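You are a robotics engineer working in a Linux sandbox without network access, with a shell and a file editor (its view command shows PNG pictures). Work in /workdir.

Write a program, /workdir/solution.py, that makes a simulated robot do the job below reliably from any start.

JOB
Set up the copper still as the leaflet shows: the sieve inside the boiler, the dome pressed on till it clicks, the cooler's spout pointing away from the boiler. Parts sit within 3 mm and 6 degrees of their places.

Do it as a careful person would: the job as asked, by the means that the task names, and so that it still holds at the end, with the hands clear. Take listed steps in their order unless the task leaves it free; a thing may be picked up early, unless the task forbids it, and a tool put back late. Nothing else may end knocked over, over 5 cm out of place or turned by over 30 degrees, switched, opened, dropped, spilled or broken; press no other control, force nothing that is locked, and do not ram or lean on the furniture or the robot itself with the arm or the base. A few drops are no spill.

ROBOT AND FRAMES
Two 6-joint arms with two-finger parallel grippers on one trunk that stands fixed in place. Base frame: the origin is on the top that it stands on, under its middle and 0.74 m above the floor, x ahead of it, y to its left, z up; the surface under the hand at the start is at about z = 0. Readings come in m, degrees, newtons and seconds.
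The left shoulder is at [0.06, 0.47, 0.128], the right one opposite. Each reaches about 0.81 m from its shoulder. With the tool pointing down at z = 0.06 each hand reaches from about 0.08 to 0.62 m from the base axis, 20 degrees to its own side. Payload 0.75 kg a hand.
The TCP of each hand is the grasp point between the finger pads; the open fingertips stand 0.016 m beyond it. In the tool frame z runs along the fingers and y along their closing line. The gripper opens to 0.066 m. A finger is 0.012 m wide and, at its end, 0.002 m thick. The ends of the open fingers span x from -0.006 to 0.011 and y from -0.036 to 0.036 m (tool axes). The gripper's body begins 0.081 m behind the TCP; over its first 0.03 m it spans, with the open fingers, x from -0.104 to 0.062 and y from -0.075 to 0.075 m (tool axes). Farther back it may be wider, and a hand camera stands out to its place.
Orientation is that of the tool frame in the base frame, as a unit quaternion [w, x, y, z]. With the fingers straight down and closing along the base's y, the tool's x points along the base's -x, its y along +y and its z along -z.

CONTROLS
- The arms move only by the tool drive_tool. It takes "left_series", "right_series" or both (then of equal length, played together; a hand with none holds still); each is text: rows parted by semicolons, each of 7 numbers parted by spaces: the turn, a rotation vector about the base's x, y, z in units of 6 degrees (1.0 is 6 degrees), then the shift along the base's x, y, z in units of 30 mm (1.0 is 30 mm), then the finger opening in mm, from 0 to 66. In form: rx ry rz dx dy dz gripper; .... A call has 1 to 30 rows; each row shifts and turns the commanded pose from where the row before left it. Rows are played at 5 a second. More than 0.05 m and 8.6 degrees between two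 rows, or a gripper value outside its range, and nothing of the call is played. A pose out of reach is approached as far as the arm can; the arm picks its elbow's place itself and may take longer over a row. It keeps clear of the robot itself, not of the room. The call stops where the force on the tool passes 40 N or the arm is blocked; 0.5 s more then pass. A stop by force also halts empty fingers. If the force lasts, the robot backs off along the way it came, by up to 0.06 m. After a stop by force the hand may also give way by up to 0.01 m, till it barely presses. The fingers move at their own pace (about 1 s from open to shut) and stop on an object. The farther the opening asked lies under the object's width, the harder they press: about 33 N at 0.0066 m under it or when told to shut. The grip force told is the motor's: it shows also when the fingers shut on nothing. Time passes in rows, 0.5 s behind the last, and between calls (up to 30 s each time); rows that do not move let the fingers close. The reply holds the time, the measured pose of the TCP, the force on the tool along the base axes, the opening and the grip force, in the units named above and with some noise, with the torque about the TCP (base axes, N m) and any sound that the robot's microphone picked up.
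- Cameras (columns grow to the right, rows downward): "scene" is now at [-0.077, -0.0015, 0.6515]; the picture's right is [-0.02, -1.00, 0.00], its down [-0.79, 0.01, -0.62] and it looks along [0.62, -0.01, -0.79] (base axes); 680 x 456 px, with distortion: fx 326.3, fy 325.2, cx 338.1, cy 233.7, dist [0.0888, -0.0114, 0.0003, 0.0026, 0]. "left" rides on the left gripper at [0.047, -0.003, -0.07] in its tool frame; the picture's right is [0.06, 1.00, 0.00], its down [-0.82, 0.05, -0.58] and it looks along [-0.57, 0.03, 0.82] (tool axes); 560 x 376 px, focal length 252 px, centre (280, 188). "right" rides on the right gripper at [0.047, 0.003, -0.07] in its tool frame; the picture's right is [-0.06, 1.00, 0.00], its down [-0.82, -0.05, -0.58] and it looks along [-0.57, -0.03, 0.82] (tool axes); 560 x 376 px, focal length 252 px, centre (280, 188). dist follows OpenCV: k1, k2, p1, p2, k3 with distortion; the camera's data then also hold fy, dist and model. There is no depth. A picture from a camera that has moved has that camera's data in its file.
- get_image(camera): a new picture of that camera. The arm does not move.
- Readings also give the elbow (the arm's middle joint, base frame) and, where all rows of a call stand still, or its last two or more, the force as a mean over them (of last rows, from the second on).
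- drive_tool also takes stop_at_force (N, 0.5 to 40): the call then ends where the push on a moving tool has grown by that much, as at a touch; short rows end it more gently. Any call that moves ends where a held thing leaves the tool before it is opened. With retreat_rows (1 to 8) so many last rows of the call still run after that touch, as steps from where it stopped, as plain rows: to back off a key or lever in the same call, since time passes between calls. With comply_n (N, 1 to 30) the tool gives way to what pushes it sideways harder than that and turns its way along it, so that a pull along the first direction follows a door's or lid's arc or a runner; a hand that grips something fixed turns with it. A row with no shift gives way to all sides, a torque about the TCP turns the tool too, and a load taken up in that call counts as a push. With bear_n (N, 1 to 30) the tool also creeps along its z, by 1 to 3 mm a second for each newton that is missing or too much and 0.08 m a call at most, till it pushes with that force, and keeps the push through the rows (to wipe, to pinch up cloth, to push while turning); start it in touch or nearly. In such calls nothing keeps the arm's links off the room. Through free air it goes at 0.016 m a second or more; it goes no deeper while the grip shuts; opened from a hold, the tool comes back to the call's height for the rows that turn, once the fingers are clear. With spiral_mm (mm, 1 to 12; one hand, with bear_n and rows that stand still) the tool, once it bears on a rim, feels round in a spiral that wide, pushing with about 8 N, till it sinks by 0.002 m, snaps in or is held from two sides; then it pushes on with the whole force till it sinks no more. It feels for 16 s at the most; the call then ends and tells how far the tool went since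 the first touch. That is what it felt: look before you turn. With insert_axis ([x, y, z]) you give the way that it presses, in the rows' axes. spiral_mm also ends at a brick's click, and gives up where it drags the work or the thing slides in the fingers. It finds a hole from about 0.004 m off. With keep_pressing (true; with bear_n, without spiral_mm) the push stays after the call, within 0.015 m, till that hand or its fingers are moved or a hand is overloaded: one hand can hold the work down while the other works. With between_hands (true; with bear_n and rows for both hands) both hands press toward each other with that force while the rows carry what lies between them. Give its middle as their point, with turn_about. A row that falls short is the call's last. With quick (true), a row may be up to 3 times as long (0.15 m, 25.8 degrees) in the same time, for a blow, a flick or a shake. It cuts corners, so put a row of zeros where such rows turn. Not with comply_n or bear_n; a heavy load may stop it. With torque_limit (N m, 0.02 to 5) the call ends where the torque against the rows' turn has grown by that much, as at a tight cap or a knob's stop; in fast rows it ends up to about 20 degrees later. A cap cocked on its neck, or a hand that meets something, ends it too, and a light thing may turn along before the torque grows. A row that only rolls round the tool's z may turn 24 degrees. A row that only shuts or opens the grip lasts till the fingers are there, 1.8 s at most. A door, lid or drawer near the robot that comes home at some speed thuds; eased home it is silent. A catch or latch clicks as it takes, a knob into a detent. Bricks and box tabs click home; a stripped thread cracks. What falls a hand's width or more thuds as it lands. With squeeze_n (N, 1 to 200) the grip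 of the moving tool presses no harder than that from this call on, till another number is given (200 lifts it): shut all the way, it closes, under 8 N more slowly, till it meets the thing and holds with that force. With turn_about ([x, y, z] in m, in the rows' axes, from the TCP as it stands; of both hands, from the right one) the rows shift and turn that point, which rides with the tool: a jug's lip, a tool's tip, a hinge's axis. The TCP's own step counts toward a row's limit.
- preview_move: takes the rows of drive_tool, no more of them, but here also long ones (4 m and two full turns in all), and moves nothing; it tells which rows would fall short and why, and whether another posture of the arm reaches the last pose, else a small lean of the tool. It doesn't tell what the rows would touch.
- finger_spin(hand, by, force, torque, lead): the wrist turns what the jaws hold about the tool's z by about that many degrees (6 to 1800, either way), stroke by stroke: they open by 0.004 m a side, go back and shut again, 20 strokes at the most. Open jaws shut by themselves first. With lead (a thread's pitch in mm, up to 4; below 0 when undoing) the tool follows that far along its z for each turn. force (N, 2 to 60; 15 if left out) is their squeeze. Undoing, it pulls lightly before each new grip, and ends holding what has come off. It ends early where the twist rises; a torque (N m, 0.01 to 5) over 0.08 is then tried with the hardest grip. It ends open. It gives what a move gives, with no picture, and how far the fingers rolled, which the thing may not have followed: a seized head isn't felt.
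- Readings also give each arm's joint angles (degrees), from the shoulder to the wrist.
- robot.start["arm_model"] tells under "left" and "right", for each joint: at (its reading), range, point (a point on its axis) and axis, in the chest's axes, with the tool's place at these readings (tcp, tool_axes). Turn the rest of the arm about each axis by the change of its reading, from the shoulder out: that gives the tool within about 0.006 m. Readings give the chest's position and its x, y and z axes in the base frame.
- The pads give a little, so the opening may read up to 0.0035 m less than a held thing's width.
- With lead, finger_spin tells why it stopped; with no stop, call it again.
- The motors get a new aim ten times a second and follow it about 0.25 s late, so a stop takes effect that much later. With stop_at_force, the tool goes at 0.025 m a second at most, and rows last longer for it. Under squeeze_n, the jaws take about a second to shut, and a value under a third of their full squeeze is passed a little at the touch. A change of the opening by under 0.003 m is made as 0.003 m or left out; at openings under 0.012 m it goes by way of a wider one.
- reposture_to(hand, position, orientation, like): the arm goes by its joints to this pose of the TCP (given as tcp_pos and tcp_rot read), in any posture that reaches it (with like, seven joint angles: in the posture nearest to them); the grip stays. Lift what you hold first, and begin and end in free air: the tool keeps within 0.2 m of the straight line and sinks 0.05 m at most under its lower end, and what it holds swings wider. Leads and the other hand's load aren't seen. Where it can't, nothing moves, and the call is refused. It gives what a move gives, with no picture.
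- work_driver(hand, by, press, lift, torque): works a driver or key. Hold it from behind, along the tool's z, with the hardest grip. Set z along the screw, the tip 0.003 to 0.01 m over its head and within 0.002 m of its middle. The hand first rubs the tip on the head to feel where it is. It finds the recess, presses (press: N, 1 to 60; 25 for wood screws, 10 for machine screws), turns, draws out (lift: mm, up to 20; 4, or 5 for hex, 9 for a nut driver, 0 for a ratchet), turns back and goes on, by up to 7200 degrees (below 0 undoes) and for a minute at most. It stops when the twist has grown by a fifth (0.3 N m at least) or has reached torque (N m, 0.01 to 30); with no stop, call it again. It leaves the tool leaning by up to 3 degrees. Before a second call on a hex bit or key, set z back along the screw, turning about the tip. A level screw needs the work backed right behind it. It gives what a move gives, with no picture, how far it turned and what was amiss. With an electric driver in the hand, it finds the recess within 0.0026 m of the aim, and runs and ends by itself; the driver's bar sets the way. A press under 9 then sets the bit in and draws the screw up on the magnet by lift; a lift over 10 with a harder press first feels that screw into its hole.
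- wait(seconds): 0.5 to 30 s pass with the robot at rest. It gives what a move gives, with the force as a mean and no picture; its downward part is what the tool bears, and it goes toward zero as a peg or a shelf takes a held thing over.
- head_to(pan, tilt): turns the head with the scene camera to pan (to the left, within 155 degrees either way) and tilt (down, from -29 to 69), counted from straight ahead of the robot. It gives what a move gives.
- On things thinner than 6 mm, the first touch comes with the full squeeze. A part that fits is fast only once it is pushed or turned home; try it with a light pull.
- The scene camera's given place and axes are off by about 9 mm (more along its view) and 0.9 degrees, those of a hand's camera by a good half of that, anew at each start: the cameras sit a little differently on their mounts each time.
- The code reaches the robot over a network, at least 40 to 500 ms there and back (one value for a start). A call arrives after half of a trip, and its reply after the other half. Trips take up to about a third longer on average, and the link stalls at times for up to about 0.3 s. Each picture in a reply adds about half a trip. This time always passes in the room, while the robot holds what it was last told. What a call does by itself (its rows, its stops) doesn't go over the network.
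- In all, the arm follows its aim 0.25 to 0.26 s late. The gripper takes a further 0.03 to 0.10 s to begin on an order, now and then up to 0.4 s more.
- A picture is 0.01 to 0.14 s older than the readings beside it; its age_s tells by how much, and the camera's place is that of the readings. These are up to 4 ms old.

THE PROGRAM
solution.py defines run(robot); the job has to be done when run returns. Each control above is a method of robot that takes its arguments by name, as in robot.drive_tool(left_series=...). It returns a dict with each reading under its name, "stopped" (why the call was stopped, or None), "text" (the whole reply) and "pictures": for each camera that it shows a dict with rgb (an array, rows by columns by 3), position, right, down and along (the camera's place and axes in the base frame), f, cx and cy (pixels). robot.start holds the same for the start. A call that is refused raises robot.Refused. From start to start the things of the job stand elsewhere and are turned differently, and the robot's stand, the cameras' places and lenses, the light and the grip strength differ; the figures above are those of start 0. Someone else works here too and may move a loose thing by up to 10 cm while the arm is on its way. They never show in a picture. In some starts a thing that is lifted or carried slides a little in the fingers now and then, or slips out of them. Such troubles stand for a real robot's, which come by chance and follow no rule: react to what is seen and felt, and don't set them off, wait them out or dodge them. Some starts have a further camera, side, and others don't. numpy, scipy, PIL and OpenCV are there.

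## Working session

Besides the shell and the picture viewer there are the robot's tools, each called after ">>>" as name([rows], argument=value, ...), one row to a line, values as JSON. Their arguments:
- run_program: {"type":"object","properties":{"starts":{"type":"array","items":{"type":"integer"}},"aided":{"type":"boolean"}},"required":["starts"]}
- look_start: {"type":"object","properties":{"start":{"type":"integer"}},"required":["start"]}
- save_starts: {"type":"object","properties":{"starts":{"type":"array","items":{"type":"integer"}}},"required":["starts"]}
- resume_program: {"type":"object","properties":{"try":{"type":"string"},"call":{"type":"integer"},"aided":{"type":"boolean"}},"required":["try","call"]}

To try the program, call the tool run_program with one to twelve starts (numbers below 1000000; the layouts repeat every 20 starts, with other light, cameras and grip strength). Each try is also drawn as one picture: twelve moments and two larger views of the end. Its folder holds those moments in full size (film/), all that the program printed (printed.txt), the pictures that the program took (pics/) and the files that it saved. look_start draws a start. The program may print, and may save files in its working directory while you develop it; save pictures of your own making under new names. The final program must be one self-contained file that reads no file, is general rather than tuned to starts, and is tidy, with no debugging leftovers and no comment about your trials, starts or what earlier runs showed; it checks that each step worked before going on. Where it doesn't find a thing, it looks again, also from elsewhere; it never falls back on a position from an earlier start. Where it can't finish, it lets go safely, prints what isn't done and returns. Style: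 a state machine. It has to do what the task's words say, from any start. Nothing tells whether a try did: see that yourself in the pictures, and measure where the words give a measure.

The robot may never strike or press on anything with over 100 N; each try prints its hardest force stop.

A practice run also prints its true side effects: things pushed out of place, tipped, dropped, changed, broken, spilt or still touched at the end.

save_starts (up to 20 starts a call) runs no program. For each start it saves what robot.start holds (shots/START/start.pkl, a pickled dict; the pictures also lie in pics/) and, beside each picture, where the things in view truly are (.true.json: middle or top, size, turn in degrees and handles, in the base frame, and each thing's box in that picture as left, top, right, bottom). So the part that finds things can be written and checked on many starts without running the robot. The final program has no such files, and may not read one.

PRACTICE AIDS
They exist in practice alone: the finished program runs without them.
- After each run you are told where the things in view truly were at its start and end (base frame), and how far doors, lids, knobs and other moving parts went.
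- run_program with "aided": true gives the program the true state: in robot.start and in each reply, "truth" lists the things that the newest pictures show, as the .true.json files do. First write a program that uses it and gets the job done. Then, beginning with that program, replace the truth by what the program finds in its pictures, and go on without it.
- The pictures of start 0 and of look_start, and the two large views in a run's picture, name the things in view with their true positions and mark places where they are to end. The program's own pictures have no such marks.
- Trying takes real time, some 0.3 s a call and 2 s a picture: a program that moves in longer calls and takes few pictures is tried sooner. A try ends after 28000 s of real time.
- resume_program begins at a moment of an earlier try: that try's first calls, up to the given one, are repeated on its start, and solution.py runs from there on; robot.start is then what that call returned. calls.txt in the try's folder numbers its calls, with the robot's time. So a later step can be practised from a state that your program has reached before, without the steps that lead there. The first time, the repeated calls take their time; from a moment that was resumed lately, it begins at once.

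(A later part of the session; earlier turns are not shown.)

```bash
cd /workdir; ls; ls src dev runs; wc -l src/*.py
```

```text
dev
pics
runs
shots
solution.py
src
start0
tmp
dev:
an1.py
an2.py
ard.py
armfit.py
ba.py
build.py
fitfinger.py
initposes.py
lay.py
lib.py
logs.py
mont.py
old
par.json
pp.sh
showba.py
shp.py
t1.py
t2.py
t3.py
t4.py
tail.py
x_joint.py
x_truth.py
xlib.py

runs:
002_start1
003_start1
004_start1
004_start21
005_start13
005_start17
005_start19
005_start26
005_start3
005_start35
005_start7
005_start9
006_start3
007_start0
008_start0

src:
a_head.py
b_solids.py
c_things.py
d_vision.py
e_arms.py
f_belief.py
g_plan.py
h_drive.py
i_job.py
  110 src/a_head.py
  242 src/b_solids.py
  114 src/c_things.py
  287 src/d_vision.py
   79 src/e_arms.py
  158 src/f_belief.py
  227 src/g_plan.py
  131 src/h_drive.py
  212 src/i_job.py
 1560 total
```

```bash
cd /workdir; cat src/a_head.py src/b_solids.py src/c_things.py
```

```text
"""Sets up the copper still with two arms, guided by the three cameras.

The parts' outlines are fitted to the edges in the pictures. One Kalman filter holds where
the parts are, how each held part sits in its hand, and how far arms and cameras are from
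their readings. A state machine takes the parts through the leaflet's steps in order.

Lengths are in metres, except in the shape tables, which are in millimetres.
"""
import functools
import itertools
from typing import NamedTuple

import cv2
import numpy as np
from scipy.sparse.csgraph import dijkstra
from scipy.spatial import ConvexHull
from scipy.spatial.transform import Rotation

MM = 0.001
DEG = np.pi / 180
UP = np.array([0.0, 0.0, 1.0])
HANDS = ("left", "right")
OTHER = {"left": "right", "right": "left"}


# ---------------------------------------------------------------- poses

def unit(v):
    return v / np.maximum(np.linalg.norm(v, axis=-1, keepdims=True), 1e-12)


def norm(v):
    return float(np.linalg.norm(v))


def dot(a, b):
    return np.einsum("...i,...i->...", a, b)


def wrap(angle):
    return (angle + np.pi) % (2 * np.pi) - np.pi


def rot(vector):
    return cv2.Rodrigues(np.asarray(vector, float))[0]


def rotvec(matrix):
    return Rotation.from_matrix(matrix[:3, :3]).as_rotvec()


def rot_x(a):
    c, s = np.cos(a), np.sin(a)
    return np.array([[1, 0, 0], [0, c, -s], [0, s, c]])


def rot_y(a):
    c, s = np.cos(a), np.sin(a)
    return np.array([[c, 0, s], [0, 1, 0], [-s, 0, c]])


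def rot_z(a):
    c, s = np.cos(a), np.sin(a)
    return np.array([[c, -s, 0], [s, c, 0], [0, 0, 1]])


def pose(position=(0, 0, 0), axes=None):
    result = np.eye(4)
    result[:3, 3] = position
    if axes is not None:
        result[:3, :3] = axes
    return result


def inverse(frame):
    return pose(-frame[:3, :3].T @ frame[:3, 3], frame[:3, :3].T)


def carry(frame, points):
    return np.asarray(points) @ frame[:3, :3].T + frame[:3, 3]


def shifted(frame, shift):
    return pose(frame[:3, 3] + shift, frame[:3, :3])


def nudged(frame, step):
    """The frame shifted by step[:3] and turned about its own origin by step[3:]."""
    return pose(frame[:3, 3] + step[:3], rot(step[3:]) @ frame[:3, :3])


def between(start, end):
    """The step for which nudged(start, step) is end."""
    return np.r_[end[:3, 3] - start[:3, 3], rotvec(end[:3, :3] @ start[:3, :3].T)]


def lever(arm):
    """Maps the step of a frame to the step of a frame fixed to it, `arm` away."""
    result = np.eye(6)
    result[:3, 3:] = [[0, arm[2], -arm[1]], [-arm[2], 0, arm[0]], [arm[1], -arm[0], 0]]
    return result


def heading(frame):
    return float(np.arctan2(frame[1, 0], frame[0, 0]))


def lean(frame):
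    return float(np.arccos(np.clip(frame[2, 2], -1, 1)))



# ---------------------------------------------------------------- solids

TABLE, WOOD, IRON, COPPER, BRASS, STEEL, ROBOT = range(7)
SKIN = 0.4 * MM     # solids are this much thinner to a ray, so that none hides its own outline


def spread(length, pitch=1.0):
    """Evenly spaced shares of a length."""
    count = max(1, int(length / pitch + 0.37))
    return (np.arange(count) + 0.5) / count


def circle(radius, pitch=1.0):
    angle = spread(2 * np.pi * radius, pitch) * 2 * np.pi
    return np.c_[np.cos(angle), np.sin(angle), 0 * angle]


def box_corners(low, high):
    return np.array(list(itertools.product(*zip(low, high))), float)


def clip_rays(planes, eye, rays):
    """Where rays enter and leave the convex solid given by its planes."""
    height = planes[:, :3] @ eye + planes[:, 3]
    rate = rays @ planes[:, :3].T
    reach = -height / np.where(np.abs(rate) < 1e-9, 1e-9, rate)
    enter = np.where(rate <= -1e-9, reach, 0).max(axis=1)
    leave = np.where(rate > -1e-9, reach, np.inf).min(axis=1)
    return np.maximum(enter, 0), leave


class Solid:
    """A piece of a shape.

    edges: rows of point, tangent, the two faces' normals and whether it shows as a crease.
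    rounds: rows of axis point, axis, radius and the normal's radial and axial share; the
    outline of these surfaces slides with the point of view.
    balls: rows of point and radius that stand in for the solid when it moves.
    """

    def __init__(self, material):
        self.material = material
        self.edges, self.rounds, self.balls = np.zeros((0, 13)), np.zeros((0, 9)), np.zeros((0, 4))

    def add_edges(self, points, tangent, first, second, crease):
        columns = [np.broadcast_to(c, points.shape) for c in (points * MM, tangent, first, second)]
        self.edges = np.vstack([self.edges, np.c_[np.hstack(columns), np.full(len(points), crease)]])

    def add_rounds(self, points, axis, radii, normal):
        count = len(points)
        rows = np.c_[points * MM, np.tile(axis, (count, 1)), radii * MM, np.tile(normal, (count, 1))]
        self.rounds = np.vstack([self.rounds, rows])

    def add_balls(self, points, radius=0):
        self.balls = np.vstack([self.balls, np.c_[points, np.full(len(points), radius)] * MM])


class Lathe(Solid):
    """A turned solid. Its (radius, height) profile runs outward, up, inward and down;
    a third entry marks a corner that shows as a line."""
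    CELL = 0.2

    def __init__(self, material, profile, x=0.0):
        super().__init__(material)
        corners = np.array([c[:2] for c in profile], float)
        sides = np.roll(corners, -1, axis=0) - corners
        normals = unit(np.c_[sides[:, 1], -sides[:, 0]])
        for k, (r, z) in enumerate(corners):
            before, after, crease = normals[k - 1], normals[k], len(profile[k]) > 2
            if r > 0 and (crease or before[0] * after[1] > before[1] * after[0]):
                out = circle(r)
                self.add_edges(out * r + [x, 0, z], np.cross(UP, out), out * before[0] + UP * before[1],
                               out * after[0] + UP * after[1], crease)
                self.add_balls(circle(r, 2 + r / 4) * r + [x, 0, z])
            if abs(after[0]) > 0.05 and r + sides[k, 0] / 2 > 0:
                along = corners[k] + np.outer(spread(norm(sides[k])), sides[k])
                self.add_rounds(np.outer(along[:, 1], UP) + [x, 0, 0], UP, along[:, 0], after)
                for r, z in along[14:-7:14] if after[0] > 0 else ():
                    self.add_balls(circle(r, 2 + r / 4) * r + [x, 0, z])
        radius, low, high = corners[:, 0].max(), corners[:, 1].min(), corners[:, 1].max()
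        self.origin = np.array([x, 0, low - 1]) * MM
        self.corners = box_corners((x - radius, -radius, low), (x + radius, radius, high)) * MM
        self.planes = np.unique(ConvexHull(self.corners).equations.round(9), axis=0)
        section = np.zeros((int((high - low + 2) / self.CELL), int((radius + 1) / self.CELL)), np.uint8)
        cv2.fillPoly(section, [np.round((corners - [0, low - 1]) / self.CELL).astype(np.int32)], 1)
        self.section = cv2.erode(section, cv2.getStructuringElement(cv2.MORPH_ELLIPSE, (5, 5))) > 0
        self.field = cv2.distanceTransform(1 - section, cv2.DIST_L2, 5)

    def hit(self, eye, rays):
        enter, leave = clip_rays(self.planes, eye, rays)
        result = np.full(len(rays), np.inf)
        chosen = np.flatnonzero(enter < leave)
        if len(chosen):
            span = (leave - enter)[chosen]
            steps = np.linspace(0, 1, int(span.max() / (1.2 * MM)) + 2)
            depth = (enter[chosen, None] + span[:, None] * steps).astype(np.float32)
            start, ray = (eye - self.origin).astype(np.float32), rays[chosen].astype(np.float32)
            x, y, z = (start[k] + ray[:, k, None] * depth for k in range(3))
            scale = np.float32(1 / (self.CELL * MM))
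            column = np.minimum((np.sqrt(x * x + y * y) * scale + 0.5).astype(int), self.section.shape[1] - 1)
            inside = self.section[(z * scale + 0.5).astype(int), column]
            result[chosen] = np.where(inside, depth, np.inf).min(axis=1)
        return result

    def distance(self, points):
        x, y, z = (points - self.origin).T / (self.CELL * MM)
        cells = np.array([z, np.hypot(x, y)])
        nearest = np.clip(cells, 0, np.array(self.field.shape)[:, None] - 1)
        within = self.field[tuple((nearest + 0.5).astype(int))]
        return np.sqrt(within ** 2 + ((cells - nearest) ** 2).sum(axis=0)) * self.CELL * MM


class Tube(Solid):
    """A round bar along a line of points."""

    def __init__(self, material, points, radius, outlined=True):
        super().__init__(material)
        points = np.array(points, float)
        self.bars = [(a * MM, unit(b - a), norm(b - a) * MM) for a, b in zip(points, points[1:])]
        self.radius = radius * MM
        self.corners = box_corners(points.min(axis=0) - radius, points.max(axis=0) + radius) * MM
            self.add_balls(np.linspace(a, b, int(norm(b - a) / radius) + 2), radius)
            if outlined:
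                along = a + np.outer(spread(norm(b - a)), b - a)
                self.add_rounds(along, unit(b - a), np.full(len(along), radius), (1, 0))

    def hit(self, eye, rays):
        result = np.full(len(rays), np.inf)
        for start, axis, length in self.bars:
            offset, slant = start - eye, rays @ axis
            along = np.clip((slant * (rays @ offset) - offset @ axis) / np.maximum(1 - slant ** 2, 1e-9), 0, length)
            nearest = offset + np.outer(along, axis)
            depth = dot(nearest, rays)
            inside = (self.radius - SKIN) ** 2 - (dot(nearest, nearest) - depth ** 2)
            result = np.minimum(result, np.where((inside > 0) & (depth > 0), depth - np.sqrt(np.abs(inside)), np.inf))
        return result

    def distance(self, points):
        offsets = [points - start - np.outer(np.clip((points - start) @ axis, 0, length), axis)
                   for start, axis, length in self.bars]
        return np.sqrt(np.min([dot(offset, offset) for offset in offsets], axis=0)) - self.radius


class Block(Solid):
    """The convex hull of some corners."""

    def __init__(self, material, corners, outlined=True):
        super().__init__(material)
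        corners = np.array(corners, float)
        hull = ConvexHull(corners)
        self.corners = corners * MM
        self.planes = np.unique(hull.equations.round(9), axis=0) * [1, 1, 1, MM]
        self.add_balls(corners)
        for face, neighbours in enumerate(hull.neighbors):
            for other in neighbours[neighbours > face]:
                first, second = hull.equations[[face, other], :3]
                a, b = corners[np.intersect1d(hull.simplices[face], hull.simplices[other])]
                self.add_balls(a + np.outer(spread(norm(b - a), 9), b - a))
                if outlined and first @ second < 0.999:
                    self.add_edges(a + np.outer(spread(norm(b - a)), b - a), unit(b - a), first, second, False)

    def hit(self, eye, rays):
        enter, leave = clip_rays(self.planes + [0, 0, 0, SKIN], eye, rays)
        return np.where(enter < leave, enter, np.inf)

    def distance(self, points):
        return (self.planes[:, :3] @ points.T + self.planes[:, 3:]).max(axis=0)


class Shape:
    """A rigid thing made of solids."""

    def __init__(self, *solids):
        self.solids = solids
        self.edges = np.vstack([s.edges for s in solids])
        self.rounds = np.vstack([s.rounds for s in solids])
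        self.balls = np.vstack([s.balls for s in solids])
        self.materials = np.concatenate([np.full(len(s.edges), s.material) for s in solids]
                                        + 2 * [np.full(len(s.rounds), s.material) for s in solids])
        corners = np.vstack([s.corners for s in solids])
        self.middle = (corners.min(axis=0) + corners.max(axis=0)) / 2
        self.radius = (np.linalg.norm(self.balls[:, :3] - self.middle, axis=1) + self.balls[:, 3]).max() + MM

    def outline(self, eye):
        """Sample numbers, points, tangents, outward directions and crease flags, as seen from eye."""
        e, r = self.edges, self.rounds
        view = eye - e[:, :3]
        first, second = dot(view, e[:, 6:9]) > 0, dot(view, e[:, 9:12]) > 0
        crease = first & second & (e[:, 12] > 0)
        shown = np.flatnonzero((first != second) | crease)
        e = e[shown]
        pieces = [(shown, e[:, :3], e[:, 3:6], e[:, 6:9] + e[:, 9:12], crease[shown])]
        view, axis = eye - r[:, :3], r[:, 3:6]
        height = dot(view, axis)
        flat = view - axis * height[:, None]
        cosine = (r[:, 6] - r[:, 8] * height / r[:, 7]) / np.maximum(np.linalg.norm(flat, axis=1), 1e-9)
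        shown = np.flatnonzero(np.abs(cosine) < 1)
        r, axis, flat, cosine = r[shown], axis[shown], unit(flat[shown]), cosine[shown, None]
        for k, side in enumerate((1, -1)):
            out = flat * cosine + side * np.cross(axis, flat) * np.sqrt(1 - cosine ** 2)
            pieces.append((shown + len(self.edges) + k * len(self.rounds), r[:, :3] + out * r[:, 6:7],
                           axis * r[:, 7:8] - out * r[:, 8:9], out * r[:, 7:8] + axis * r[:, 8:9],
                           np.zeros(len(r), bool)))
        return [np.concatenate(column) for column in zip(*pieces)]

    def hit(self, eye, rays):
        """Distance to the first surface along each ray, and its material."""
        depth, material = np.full(len(rays), np.inf), np.full(len(rays), TABLE)
        offset = self.middle - eye
        near = np.flatnonzero(offset @ offset - np.maximum(rays @ offset, 0) ** 2 < self.radius ** 2)
        for solid in self.solids if len(near) else ():
            found = solid.hit(eye, rays[near])
            closer = found < depth[near]
            depth[near[closer]], material[near[closer]] = found[closer], solid.material
        return depth, material

    def distance(self, points):
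        return np.min([solid.distance(points) for solid in self.solids], axis=0)

    def lowest(self, frames):
        """The height of the lowest point, for one frame or many."""
        return (frames[..., 2, :3] @ self.balls[:, :3].T - self.balls[:, 3]).min(axis=-1) + frames[..., 2, 3]


def gaps(movers, shape, frame, enough=0.04):
    """How near the movers, each a shape with a series of frames, come to a body at each of their frames."""
    result, back = np.full(len(movers[0][1]), enough), inverse(frame)
    middle = carry(frame, shape.middle)
    for mover, frames in movers:
        middles = frames[:, :3, :3] @ mover.middle + frames[:, :3, 3]
        near = np.flatnonzero(dot(middles - middle, middles - middle) < (mover.radius + shape.radius + enough) ** 2)
        if len(near):
            near = near[shape.distance(carry(back, middles[near])) < mover.radius + enough]
        if len(near):
            local = back @ frames[near]
            points = mover.balls[:, :3] @ local[:, :3, :3].transpose(0, 2, 1) + local[:, None, :3, 3]
            found = shape.distance(points.reshape(-1, 3)).reshape(len(near), -1) - mover.balls[:, 3]
            result[near] = np.minimum(result[near], found.min(axis=1))
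    return result


# ---------------------------------------------------------------- the things of the job

def board(length, width, height, bevel):
    x, y = length / 2, width / 2
    return Block(WOOD, np.vstack([box_corners((-x, -y, bevel), (x, y, height - bevel)),
                                  box_corners((bevel - x, bevel - y, 0), (x - bevel, y - bevel, height))]))


def post(radius, bore, floor, height, x=0.0):
    return Lathe(WOOD, [(0, 10), (radius, 10), (radius, height), (bore, height), (bore, floor), (0, floor)], x)


def slab(width, section):
    return [(x, y, z) for x in (-width / 2, width / 2) for y, z in section]


RING, PEDESTAL = -70, 85    # along the base
LEG = (PEDESTAL - RING) / 2

SHAPES = {
    "leaflet": Shape(
        Block(STEEL, slab(420, [(-96.5, 2), (-93, 0), (42, 263), (38.5, 265)])),
        Block(WOOD, slab(400, [(-90, 0), (96.5, 0), (20, 215)]), outlined=False)),
    "base": Shape(
        board(270, 130, 18, 2),
        Lathe(IRON, [(23.5, 18), (36.5, 18), (36.5, 22), (35.5, 23), (24.5, 23), (23.5, 22)], RING),
        Lathe(IRON, [(0, 18), (23.5, 18), (14.3, 27), (14.3, 46), (32, 58), (32, 70), (30, 70), (29, 69), (29, 64),
                     (0, 64)], PEDESTAL)),
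    "rest": Shape(board(205, 60, 12, 1), post(11, 6.5, 59, 73, -LEG), post(11, 6.5, 14, 28, LEG)),
    "stand": Shape(board(50, 50, 12, 1), post(8, 3.8, 14, 28)),
    "burner": Shape(
        Lathe(BRASS, [(0, 0), (22.5, 0), (22.5, 19.3), (7, 24.6), (7, 30), (0, 30)]),
        Lathe(STEEL, [(0, 29), (3, 29), (3, 35), (0, 35)])),
    "trivet": Shape(
        Lathe(IRON, [(37.4, 0), (41, 0), (41, 10), (37.4, 10)]),
        Lathe(IRON, [(37.4, 40), (41, 40), (41, 50), (38.4, 50), (37.4, 49)]),
        *[Block(IRON, box_corners((37.4, -4.6, 9), (40.8, 4.6, 41)) @ rot_z(angle * DEG).T)
          for angle in (45, 135, 225, 315)]),
    "boiler": Shape(
        Lathe(COPPER, [(0, 0), (34.3, 0), (41.8, 5), (46.5, 12), (49.4, 21), (49.1, 30), (45.6, 38), (39, 47),
                       (29.5, 54), (24, 57.3), (24, 76, 1), (21.4, 76, 1), (20.4, 75), (20.4, 60), (0, 60)])),
    "sieve": Shape(
        Lathe(STEEL, [(0, 0), (17, 0), (17, 19.5), (19.7, 19.5), (19.7, 22), (14.4, 22, 1), (14.4, 2), (2.5, 2),
                      (2.5, 33.4), (6, 33.4), (6, 46), (5, 47), (0, 47)])),
    "dome": Shape(
        Lathe(COPPER, [(0, 0), (19, 0), (19, 8.3), (25.1, 8.3), (28, 14), (28.8, 21), (25.8, 28), (19.6, 34),
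                       (11.1, 40), (9, 46), (9, 60, 1), (6.5, 60, 1), (5.7, 59), (5.7, 48), (0, 48)])),
    "cooler": Shape(
        Lathe(COPPER, [(0, 0), (28, 0), (28, 69.7), (25.5, 69.7, 1), (25.5, 62), (9, 62), (9, 84, 1), (6.5, 84, 1),
                       (5.7, 83), (5.7, 72), (0, 72)]),
        Tube(COPPER, [(28, 0, 18), (47.4, 0, 18), (53.5, 0, 11.7)], 3)),
    "pipe": Shape(
        Tube(COPPER, [(3 - LEG, 0, 77.3), (-37.3, 0, 81.3), (69.7, 0, 49.6), (LEG, 0, 39.2), (LEG, 0, 20)], 5),
        Lathe(COPPER, [(0, 49), (5, 49), (5, 85), (0, 85)], -LEG),
        Lathe(COPPER, [(0, 0), (5, 0), (5, 20), (0, 21)], LEG),
        Lathe(BRASS, [(0, 84.2), (6.5, 84.2), (6.5, 101.4), (3.9, 101.4, 1), (3.9, 86), (0, 86)], -LEG)),
    "thermometer": Shape(
        Lathe(STEEL, [(0, 0), (2.5, 0), (2.5, 17), (15, 17), (15, 27), (13.8, 28, 1), (0, 28)])),
}


def around(count):
    return np.array([pose(axes=rot_z(2 * np.pi * k / count)) for k in range(count)])


def pinches_around(height, radius=0.0):
    """Places to pinch a round part; the fingers close along y, across its axis or on its wall."""
    places = around(24) @ pose((0, radius * MM, height * MM))
    return np.concatenate([places @ half for half in around(2)]) if radius else places


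def pinches_on_pipe():
    start, axis, length = SHAPES["pipe"].solids[0].bars[1]
    return np.array([pose(start + axis * share * length, rot(axis * roll * DEG)) @ half
                     for share in (0.25, 0.45, 0.65) for roll in (-45, -30, -15, 0, 15, 30, 45) for half in around(2)])


class Seat(NamedTuple):
    mates: tuple    # each: the thing that carries the part, a point on that thing, and the part's point that lies there
    depth: float    # how far the part sinks in
    spins: int      # how many headings of the part are as good as each other


class Hold(NamedTuple):
    pinches: np.ndarray
    width: float


ANY = 24
ORIGIN = (0, 0, 0)
SEATS = {   # in the leaflet's order
    "burner": Seat((("base", (RING, 0, 18), ORIGIN),), 5, ANY),
    "trivet": Seat((("base", (RING, 0, 18), ORIGIN),), 5, 4),
    "boiler": Seat((("trivet", (0, 0, 46), ORIGIN),), 4, ANY),
    "sieve": Seat((("boiler", (0, 0, 44), ORIGIN),), 32, ANY),
    "dome": Seat((("boiler", (0, 0, 68), ORIGIN),), 8, ANY),
    "cooler": Seat((("base", (PEDESTAL, 0, 64), ORIGIN),), 6, 1),
    "pipe": Seat((("dome", (0, 0, 48), (-LEG, 0, 45)), ("cooler", (0, 0, 72), (LEG, 0, 0))), 12, 1),
    "thermometer": Seat((("pipe", (-LEG, 0, 87), ORIGIN),), 14, ANY),
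}
ON_TABLE = Seat((), 0, ANY)
IN_STAND = Seat((("stand", (0, 0, 14), ORIGIN),), 14, ANY)
HOLDS = {
    "burner": Hold(pinches_around(15), 45),
    "trivet": Hold(pinches_around(46, 39.2), 3.6),
    "boiler": Hold(pinches_around(68), 48),
    "sieve": Hold(pinches_around(42), 12),
    "dome": Hold(pinches_around(54), 18),
    "cooler": Hold(pinches_around(78), 18),
    "pipe": Hold(pinches_on_pipe(), 10),
    "thermometer": Hold(pinches_around(25), 30),
}
```

```bash
cd /workdir; cat src/d_vision.py src/e_arms.py
```

```text
# ---------------------------------------------------------------- pictures

TABLE_TONE = np.array([5.05, 0.14, 0.25])   # a light wooden top, as tone() gives it
DIRECTIONS = 12
TILE = 48           # pixels within which a thing looks much the same
SHORTEST = 12       # samples of an outline that are worth fitting
EDGE_DOUBT = 0.5    # pixels
SWELL, SWELL_DOUBT = -0.2, 0.25     # pixels by which blur shifts a thing's border outward


def tone(rgb):
    """Log brightness, log red over green and log green over blue."""
    logs = np.log(rgb + np.float32(6))
    return np.stack([np.log(rgb.mean(axis=-1) + 6), logs[..., 0] - logs[..., 1], logs[..., 1] - logs[..., 2]], -1)


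def ramp(value, low, high):
    return np.clip((value - low) / (high - low), 0, 1)


def likeness(material, inner, outer):
    """How much a step between two tones (taken relative to the table's) looks like a material's border."""
    light, red, yellow = np.moveaxis(inner, -1, 0)
    lighter, redder, yellower = np.moveaxis(inner - outer, -1, 0)
    if material in (IRON, ROBOT):
        return ramp(-light, 0.35, 0.7) * ramp(-lighter, 0.05, 0.3) * ramp(-red, -0.45, -0.25)
    if material == COPPER:
        return ramp(red, 0.14, 0.3) * ramp(redder, 0.01, 0.08) * ramp(red - 0.5 * yellow, 0, 0.1)
    if material == WOOD:
        return ramp(red, 0.04, 0.12) * ramp(-red, -0.45, -0.33) * ramp(redder + yellower, 0.04, 0.14)
    if material == BRASS:
        return ramp(yellow - red, 0.08, 0.22) * ramp(yellower - redder, 0.02, 0.12) * ramp(light, -1.6, -1.2)
    return (ramp(-red - yellow, -0.25, -0.02) * ramp(light, -1.2, -0.8)
            * np.maximum(ramp(-redder - yellower, -0.03, 0.04), ramp(lighter, 0.2, 0.5)))


class Picture:
    def __init__(self, data):
        self.rgb = cv2.GaussianBlur(np.asarray(data["rgb"], np.float32), (0, 0), 0.6)
        self.size = np.array(self.rgb.shape[1::-1])
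        self.focal = np.array([data["f"], data.get("fy", data["f"])])
        self.centre = np.array([data["cx"], data["cy"]]) - 0.5
        self.distortion = np.asarray(data.get("dist", np.zeros(5)), float)
        axes = Rotation.from_matrix(np.c_[data["right"], data["down"], data["along"]]).as_matrix()
        self.told = pose(data["position"], axes)
        tones = tone(self.rgb[::5, ::5].reshape(-1, 3))
        self.table = TABLE_TONE
        for width in ((0.7, 0.14, 0.2), (0.5, 0.06, 0.08)):
            alike = (np.abs(tones - self.table) < width).all(axis=1)
            if alike.sum() > 50:
                self.table = np.median(tones[alike], axis=0)
        self.borders, self.maps = None, {}

    def project(self, camera, points):
        local = (points - camera[:3, 3]) @ camera[:3, :3]
        flat = local[..., :2] / np.maximum(local[..., 2:], 1e-4)
        if self.distortion.any():
            k1, k2, p1, p2, k3 = self.distortion
            x, y = np.moveaxis(np.clip(flat, -2, 2), -1, 0)
            r2 = np.minimum(x * x + y * y, 3)
            flat = flat * (1 + r2 * (k1 + r2 * (k2 + r2 * k3)))[..., None] + np.stack(
                [2 * p1 * x * y + p2 * (r2 + 2 * x * x), p1 * (r2 + 2 * y * y) + 2 * p2 * x * y], -1)
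        return flat * self.focal + self.centre

    def rays(self, camera, pixels):
        flat = ((np.asarray(pixels, float) - self.centre) / self.focal).reshape(-1, 1, 2)
        flat = cv2.undistortPoints(flat, np.eye(3), self.distortion)[:, 0]
        return unit(np.c_[flat, np.ones(len(flat))]) @ camera[:3, :3].T

    def holds(self, pixels, margin=3):
        return ((pixels > margin) & (pixels < self.size - 1 - margin)).all(axis=-1)

    def sample(self, pixels):
        return cv2.remap(self.rgb, pixels.astype(np.float32), None, cv2.INTER_CUBIC,
                         borderMode=cv2.BORDER_REPLICATE).clip(0, 255)

    def find_borders(self):
        smooth = cv2.GaussianBlur(self.rgb, (0, 0), 0.8)
        mixed = smooth + 1.5 * (smooth - smooth.mean(axis=2, keepdims=True))
        dx, dy = cv2.Sobel(mixed, -1, 1, 0), cv2.Sobel(mixed, -1, 0, 1)
        rows, columns = np.nonzero(cv2.Canny(dx.astype(np.int16), dy.astype(np.int16), 16, 30, L2gradient=True))
        dx, dy = dx[rows, columns], dy[rows, columns]
        angle = np.arctan2(2 * dot(dx, dy), dot(dx, dx) - dot(dy, dy)) / 2
        pixels, step = np.c_[columns, rows], 1.7 * np.c_[np.cos(angle), np.sin(angle)]
        spots = np.clip(np.round([pixels - step, pixels + step]).astype(int), 0, self.size - 1)
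        behind, ahead = tone(self.rgb[spots[..., 1], spots[..., 0]]) - self.table
        return np.r_[pixels, pixels], np.r_[angle, angle + np.pi], np.r_[behind, ahead], np.r_[ahead, behind]

    def distances(self, material):
        """For each outward direction, every pixel's distance to such a border of the material."""
        if material not in self.maps:
            self.borders = self.borders or self.find_borders()
            pixels, angles, inner, outer = self.borders
            alike = likeness(material, inner, outer) > 0.35
            pixels, angles, maps = pixels[alike], angles[alike], []
            for k in range(DIRECTIONS):
                facing = np.abs(wrap(angles - 2 * np.pi * k / DIRECTIONS)) < 2 * np.pi / DIRECTIONS
                blank = np.ones(self.rgb.shape[:2], np.uint8)
                blank[pixels[facing, 1], pixels[facing, 0]] = 0
                maps.append(np.minimum(cv2.distanceTransform(blank, cv2.DIST_L2, 3), 300))
            self.maps[material] = np.array(maps)
        return self.maps[material]

    def closeness(self, outline, pixels, blur):
        """How well the outline lies on borders, for each set of pixels that it might be drawn at."""
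        spots = np.clip((pixels + 0.5).astype(int), 0, self.size - 1)
        direction = np.round(np.arctan2(*outline.normal.T[::-1]) / (2 * np.pi) * DIRECTIONS).astype(int) % DIRECTIONS
        distance = np.zeros(pixels.shape[:2], np.float32)
        for material in np.unique(outline.material):
            own = outline.material == material
            distance[:, own] = self.distances(material)[direction[own], spots[:, own, 1], spots[:, own, 0]]
        return np.where(self.holds(pixels, 0), 1 / (1 + (distance / blur) ** 2), 0.15).mean(axis=1)

    def steps(self, outline, reach, count=4):
        """The likeliest edges across each sample of an outline: their offsets in pixels and their weights."""
        offsets = np.arange(-reach - 2, reach + 2.1, 0.5)
        line = outline.pixel[:, None] + offsets[:, None] * outline.normal[:, None]
        side = (outline.normal[:, ::-1] * [1, -1])[:, None]
        colours = (self.sample(line - side) + self.sample(line) + self.sample(line + side)) / 3
        change = colours[:, 2:] - colours[:, :-2]
        grey = change.mean(axis=2)
        strength = np.sqrt(grey ** 2 + 1.5 * ((change - grey[..., None]) ** 2).sum(axis=2))
        before, peak, after = strength[:, 2:-4], strength[:, 3:-3], strength[:, 4:-2]
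        tones = tone(colours) - self.table
        alike = np.zeros(peak.shape)
        for material in np.unique(outline.material):
            own = outline.material == material
            alike[own] = likeness(material, tones[own, 1:-7], tones[own, 7:-1])
        alike[~outline.border] = 0.4
        weight = ((peak > before) & (peak >= after)) * ramp(peak, 1.5, 4) * peak / (peak + 6) * (0.04 + 0.96 * alike)
        place = offsets[4:-4] + 0.25 * (after - before) / np.maximum(2 * peak - before - after, 1e-6)
        best = np.argsort(-weight, axis=1)[:, :count]
        weight = np.take_along_axis(weight, best, 1)
        return np.where(weight > 0, np.take_along_axis(place, best, 1), 0), weight


class Outline:
    """Visible samples of things' edges, as columns of equal length."""

    def __init__(self, **columns):
        self.__dict__.update(columns)

    def __len__(self):
        return len(self.point)

    def __getitem__(self, chosen):
        return Outline(**{name: column[chosen] for name, column in vars(self).items()})

    def thinned(self, count):
        return self[np.unique(np.linspace(0, len(self) - 1, min(count, len(self))).astype(int))]


def cast(eye, rays, bodies):
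    """Distance and material of what each ray meets first among the bodies, each a shape with its frame."""
    depth, material = np.full(len(rays), np.inf), np.full(len(rays), TABLE)
    for shape, frame in bodies:
        found, kind = shape.hit((eye - frame[:3, 3]) @ frame[:3, :3], rays @ frame[:3, :3])
        material, depth = np.where(found < depth, kind, material), np.minimum(found, depth)
    return depth, material


def in_line(eye, body, others):
    """Those of the other bodies that may show in front of a body or behind it."""
    offsets = np.array([carry(frame, shape.middle) - eye for shape, frame in [body, *others]])
    sines = np.array([shape.radius for shape, _ in [body, *others]]) / np.linalg.norm(offsets, axis=1)
    widths = np.where(sines < 1, np.arcsin(np.minimum(sines, 1)), np.pi)
    apart = np.arccos(np.clip(unit(offsets[1:]) @ unit(offsets[0]), -1, 1))
    return list(itertools.compress(others, apart < widths[0] + widths[1:]))


def trace(picture, camera, body, others=(), spacing=2.0):
    """The outline that a body should show among the others."""
    (shape, frame), eye = body, camera[:3, 3]
    number, point, tangent, outward, crease = shape.outline(carry(inverse(frame), eye))
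    line = Outline(number=number, point=carry(frame, point), tangent=tangent @ frame[:3, :3].T,
                   outward=outward @ frame[:3, :3].T, border=~crease, material=shape.materials[number])
    line.pixel = picture.project(camera, line.point)
    line = line[picture.holds(line.pixel) & (unit(line.point - eye) @ camera[:3, 2] > 0.5)]
    line.flow = (picture.project(camera, line.point[:, None] + 1e-5 * np.eye(3)) - line.pixel[:, None]).swapaxes(1, 2) / 1e-5
    normal = unit(dot(line.flow, line.tangent[:, None]))[:, ::-1] * [1, -1]
    line.normal = normal * np.where(dot(normal, dot(line.flow, line.outward[:, None])) < 0, -1, 1)[:, None]
    line.pull = np.einsum("ni,nij->nj", line.normal, line.flow)
    cell = np.c_[line.pixel // spacing, np.round(line.normal)].astype(int) @ [1, 1 << 12, 1 << 24, 1 << 27]
    order = np.lexsort((line.number * 7919 % 101, cell))
    order = order[np.arange(len(order)) - np.searchsorted(cell[order], cell[order]) < 3]
    line, cell, bodies = line[order], cell[order], [body, *in_line(eye, body, others)]
    distance = np.linalg.norm(line.point - eye, axis=1)
    rays = (line.point - eye) / distance[:, None]
    shown = np.flatnonzero(cast(eye, rays, bodies)[0] > distance - 0.5 * MM)
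    shown = shown[np.unique(cell[shown], return_index=True)[1]]
    line = line[shown]
    depth, beside = cast(eye, unit(rays[shown] + unit(line.pull) * 2 / picture.focal[0]), bodies)
    line.border &= beside != line.material
    dark = np.isin(line.material, (IRON, ROBOT)) & np.isin(beside, (IRON, ROBOT))
    return line[~dark & (depth > distance[shown] - 0.01)]


class Fit(NamedTuple):
    frame: np.ndarray
    information: np.ndarray     # about a step of the frame
    quality: float              # the share of the outline that lies on edges
    length: int                 # outline samples in view


def seek(picture, line, origin, doubt):
    """The step of a body, within a covariance, that lays its outline best on the picture's borders."""
    values, vectors = np.linalg.eigh(doubt)
    root = vectors * np.sqrt(np.abs(values))
    flow = np.concatenate([line.flow, np.cross((line.point - origin)[:, None], line.flow)], axis=2) @ root
    _, sizes, ways = np.linalg.svd(flow.reshape(-1, 6) / np.sqrt(len(line)), full_matrices=False)
    if sizes[0] < 1.2:
        return np.zeros(6)
    flow, chance = (flow.reshape(-1, 6) @ ways.T).astype(np.float32), np.random.default_rng(0)
    guesses = chance.normal(size=(int(np.clip(100 * np.prod(np.maximum(sizes / 2, 1)), 200, 2500)), 6))
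    guesses[0] = 0
    for blur in np.geomspace(max(2, sizes[0] / 4), 1.3, 3 + int(np.log2(sizes[0]))):
        pixels = line.pixel.astype(np.float32) + (guesses.astype(np.float32) @ flow.T).reshape(len(guesses), -1, 2)
        score = picture.closeness(line, pixels, blur) - 0.003 * dot(guesses, guesses)
        best = guesses[np.argsort(-score)[:15]]
        guesses = np.r_[best, np.repeat(best, 20, axis=0) + chance.normal(size=(300, 6)) * np.minimum(0.5, 0.6 * blur / sizes)]
    return root @ ((best[0] * (sizes > 0.5)) @ ways)


def fit(picture, camera, body, others, doubt):
    """Lays a body's outline on the picture's edges; doubt is the covariance of its frame as the camera sees it."""
    shape, start = body
    frame, prior = start, np.diag(np.full(7, 1 / SWELL_DOUBT ** 2))
    prior[:6, :6] = np.linalg.inv(doubt)
    line = trace(picture, camera, body, others)
    if line.border.sum() >= SHORTEST:
        frame = nudged(start, seek(picture, line[line.border].thinned(120), start[:3, 3], doubt))
    for reach in (5, 3, 3, 3):
        if frame is not start:
            line = trace(picture, camera, (shape, frame), others)
        if len(line) < SHORTEST:
            return Fit(start, np.zeros((6, 6)), 0.0, len(line))
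        places, weights = picture.steps(line, reach)
        slopes = np.c_[line.pull, np.cross(line.point - frame[:3, 3], line.pull), line.border]
        so_far, step = np.r_[between(start, frame), -SWELL], np.r_[np.zeros(6), SWELL]
        for width in np.geomspace(0.6 * reach, 1, 6):
            share = weights / (1 + ((places - (slopes @ step)[:, None]) / width) ** 2) ** 2
            place, weight = np.take_along_axis(places, share.argmax(axis=1)[:, None], 1)[:, 0], share.max(axis=1)
            weighted = slopes.T * weight / EDGE_DOUBT ** 2
            step = np.linalg.solve(weighted @ slopes + prior, weighted @ place - prior @ so_far)
        frame = nudged(frame, step[:6])
        if np.abs(slopes[:, :6] @ step[:6]).max() < 0.7:
            break
    full = weighted @ slopes
    information = full[:6, :6] - np.outer(full[:6, 6], full[:6, 6]) / (full[6, 6] + prior[6, 6])
    return Fit(frame, information, float(np.average(ramp(weight, 0.04, 0.25), weights=0.3 + line.border)), len(line))


def search(picture, camera, shape, stances, others, count=4):
    """The best fits of a shape anywhere within the arms' reach, in one of the stances (its frames at x = y = 0)."""
    eye, height = camera[:3, 3], np.mean([carry(stance, shape.middle)[2] for stance in stances])
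    distances, seeds = picture.distances(shape.solids[0].material), []
    for corner in itertools.product(*(range(0, size, TILE) for size in picture.size)):
        slope = -picture.rays(camera, np.add(corner, TILE / 2))[0, 2]
        if slope < 0.2 or eye[2] < height + 0.05:
            continue
        radius = shape.radius * picture.focal[0] * slope / (eye[2] - height)
        stride = int(np.clip(radius / 8, 2, 8))
        pixels = np.mgrid[:TILE:stride, :TILE:stride].reshape(2, -1).T + corner
        pixels = pixels[picture.holds(pixels)]
        pixels = pixels[(distances[:, pixels[:, 1], pixels[:, 0]] < 1.2 * radius).mean(axis=0) > 0.55]
        if not len(pixels):
            continue
        rays = picture.rays(camera, pixels)
        spots = eye + rays * ((height - eye[2]) / rays[:, 2:])
        spots = spots[(spots[:, 0] > -0.05) & (np.hypot(spots[:, 0], spots[:, 1]) < 0.95)] * [1, 1, 0]
        for stance in stances if len(spots) else ():
            centre = spots.mean(axis=0)
            frame = shifted(stance, centre - carry(stance, shape.middle) * [1, 1, 0])
            line = trace(picture, camera, (shape, frame), spacing=max(2, radius / 7))
            line = line[line.border].thinned(60)
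            if len(line) >= SHORTEST:
                score = picture.closeness(line, line.pixel + np.einsum("nij,mj->mni", line.flow, spots - centre), stride)
                seeds.append((score.max(), shifted(frame, spots[score.argmax()] - centre)))
    seeds.sort(key=lambda seed: -seed[0])
    doubt = np.diag(np.r_[shape.radius / 12, shape.radius / 12, 2 * MM, 0.5 * DEG, 0.5 * DEG, 8 * DEG] ** 2)
    tried, fits = [], []
    for score, frame in seeds:
        if len(tried) < 3 * count and score > 0.3 and sum(norm(between(frame, other)[:3]) < shape.radius for other in tried) < 3:
            tried.append(frame)
            fits.append(fit(picture, camera, (shape, frame), others, doubt))
    return sorted(fits, key=lambda found: -found.quality)


# ---------------------------------------------------------------- the robot's build

SHOULDERS = {"left": pose((0.06, 0.47, 0.128)), "right": pose((0.06, -0.47, 0.128))}
JOINT_SIGNS = {"left": np.array([-1, 1, 1, -1, 1, -1]), "right": np.ones(6)}
JOINT_AXES = (2, 1, 1, 0, 1, 0)
UPPER_ARM, FOREARM, HAND = np.array([0.05955, 0, 0.3]), 0.3, 0.19974
FLANGE = pose((HAND, 0, 0), rot_y(np.pi / 2))
LINKS = (pose(), pose(), pose(UPPER_ARM, rot_y(-np.pi / 2)), pose((FOREARM, 0, 0)), pose(), pose())
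LOWEST_ANGLES = np.array([-110, -75, 26, -150, 9, -173]) * DEG
HIGHEST_ANGLES = np.array([110, 68, 165, 150, 124, 173]) * DEG
PARKED = np.array([0, -25, 95, 0, 100, 0]) * DEG
DOWN = np.diag([-1.0, 1.0, -1.0])
WIDE_OPEN = 0.066

MAST = Shape(Tube(ROBOT, [(0, 0, 0), (0, 0, 70)], 48), Tube(ROBOT, [(0, 0, 70), (-150, 0, 600)], 35),
             Tube(ROBOT, [(-160, 0, 650), (-100, 0, 680)], 25))
PLINTH = Shape(Lathe(ROBOT, [(0, -128), (112, -128), (112, -112), (80, -110), (75, -55), (60, -45), (60, 20), (0, 20)]))
LINK_SHAPES = {
    1: Shape(Tube(ROBOT, [(0, 0, 40), (0, 0, 290)], 34, False), Tube(ROBOT, [(10, 0, 300), (60, 0, 300)], 54, False)),
    2: Shape(Tube(ROBOT, [(0, 0, 0), (50, 0, 0)], 54, False), Tube(ROBOT, [(80, 0, 0), (295, 0, 0)], 35, False)),
    6: Shape(Tube(ROBOT, [(0, 0, -195), (0, 0, -120)], 35, False), Tube(ROBOT, [(0, -56, -96), (0, 56, -96)], 26, False),
             Tube(ROBOT, [(-30, 0, -120), (-78, 0, -100)], 30, False), Tube(ROBOT, [(20, 0, -100), (46, 0, -90)], 19, False)),
}


@functools.lru_cache(64)
def fingers(gap):
    """Both fingers in the tool frame, at an opening in mm."""
    blade = np.array([(8.4, 0, 16), (-1.5, 0, 16), (8.4, 1.55, 16), (-1.5, 1.55, 16),
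                      (20.5, 6.2, -45), (-23.8, 6.2, -45), (20.5, 29, -45), (-23.8, 29, -45)]) + [0, gap / 2, 0]
    knuckle = np.array([(0, 24, -52), (0, 20, -72)]) + [0, gap / 2, 0]
    return Shape(*[solid for side in ([1, 1, 1], [1, -1, 1])
                   for solid in (Block(ROBOT, blade * side), Tube(ROBOT, knuckle * side, 26, False))])


def chain(angles):
    """The frames of the six links and of the tool, seen from the shoulder, for one posture or many."""
    frames, frame = [], np.eye(4)
    for link, axis, angle in zip(LINKS, JOINT_AXES, np.moveaxis(np.asarray(angles), -1, 0)):
        i, j = (axis + 1) % 3, (axis + 2) % 3
        turn = np.tile(np.eye(4), angle.shape + (1, 1))
        turn[..., i, i] = turn[..., j, j] = np.cos(angle)
        turn[..., j, i], turn[..., i, j] = np.sin(angle), -np.sin(angle)
        frame = frame @ link @ turn
        frames.append(frame)
    return np.stack(frames + [frame @ FLANGE], axis=-3)


def jacobian(frames, point):
    """How each joint shifts a point of the tool and turns the tool."""
    axes = frames[np.arange(6), :3, JOINT_AXES]
    return np.c_[np.cross(axes, point - frames[:6, :3, 3]), axes].T


def solve_arm(tools):
    """The postures for tool frames seen from the shoulder; not-a-number where there is none."""
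    x, y, z = np.moveaxis(tools[..., :3, 3] - HAND * tools[..., :3, 2], -1, 0)
    out, upper = np.hypot(x, y), norm(UPPER_ARM)
    span = np.hypot(out, z)
    with np.errstate(invalid="ignore"):
        raised = np.arctan2(out, z) - np.arccos((upper ** 2 + span ** 2 - FOREARM ** 2) / (2 * upper * span))
        lowered = np.arctan2(out, z) + np.arccos((FOREARM ** 2 + span ** 2 - upper ** 2) / (2 * FOREARM * span))
    shoulder = raised - np.arctan2(UPPER_ARM[0], UPPER_ARM[2])
    angles = np.stack([np.arctan2(y, x), shoulder, lowered - shoulder, 0 * x, 0 * x, 0 * x], axis=-1)
    wrist = np.swapaxes(chain(angles)[..., 2, :3, :3], -1, -2) @ tools[..., :3, :3] @ FLANGE[:3, :3].T
    angles[..., 3] = np.arctan2(wrist[..., 1, 0], -wrist[..., 2, 0])
    angles[..., 4] = np.arccos(np.clip(wrist[..., 0, 0], -1, 1))
    angles[..., 5] = np.arctan2(wrist[..., 0, 1], wrist[..., 0, 2])
    allowed = ((angles > LOWEST_ANGLES) & (angles < HIGHEST_ANGLES)).all(axis=-1) & (out > 0.07)
    return np.where(allowed[..., None], angles, np.nan)


def strain(angles):
    """A cost that grows as a posture nears its limits or twists the forearm."""
    room = np.minimum(angles - LOWEST_ANGLES, HIGHEST_ANGLES - angles) / (np.array([10, 10, 28, 20, 14, 22]) * DEG)
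    cost = 6 * (np.maximum(1 - room, 0) ** 2).sum(axis=-1) + 0.5 * angles[..., 3] ** 2 + 0.03 * angles[..., 5] ** 2
    return np.where(room.min(axis=-1) > 0.25, cost, np.inf)
```

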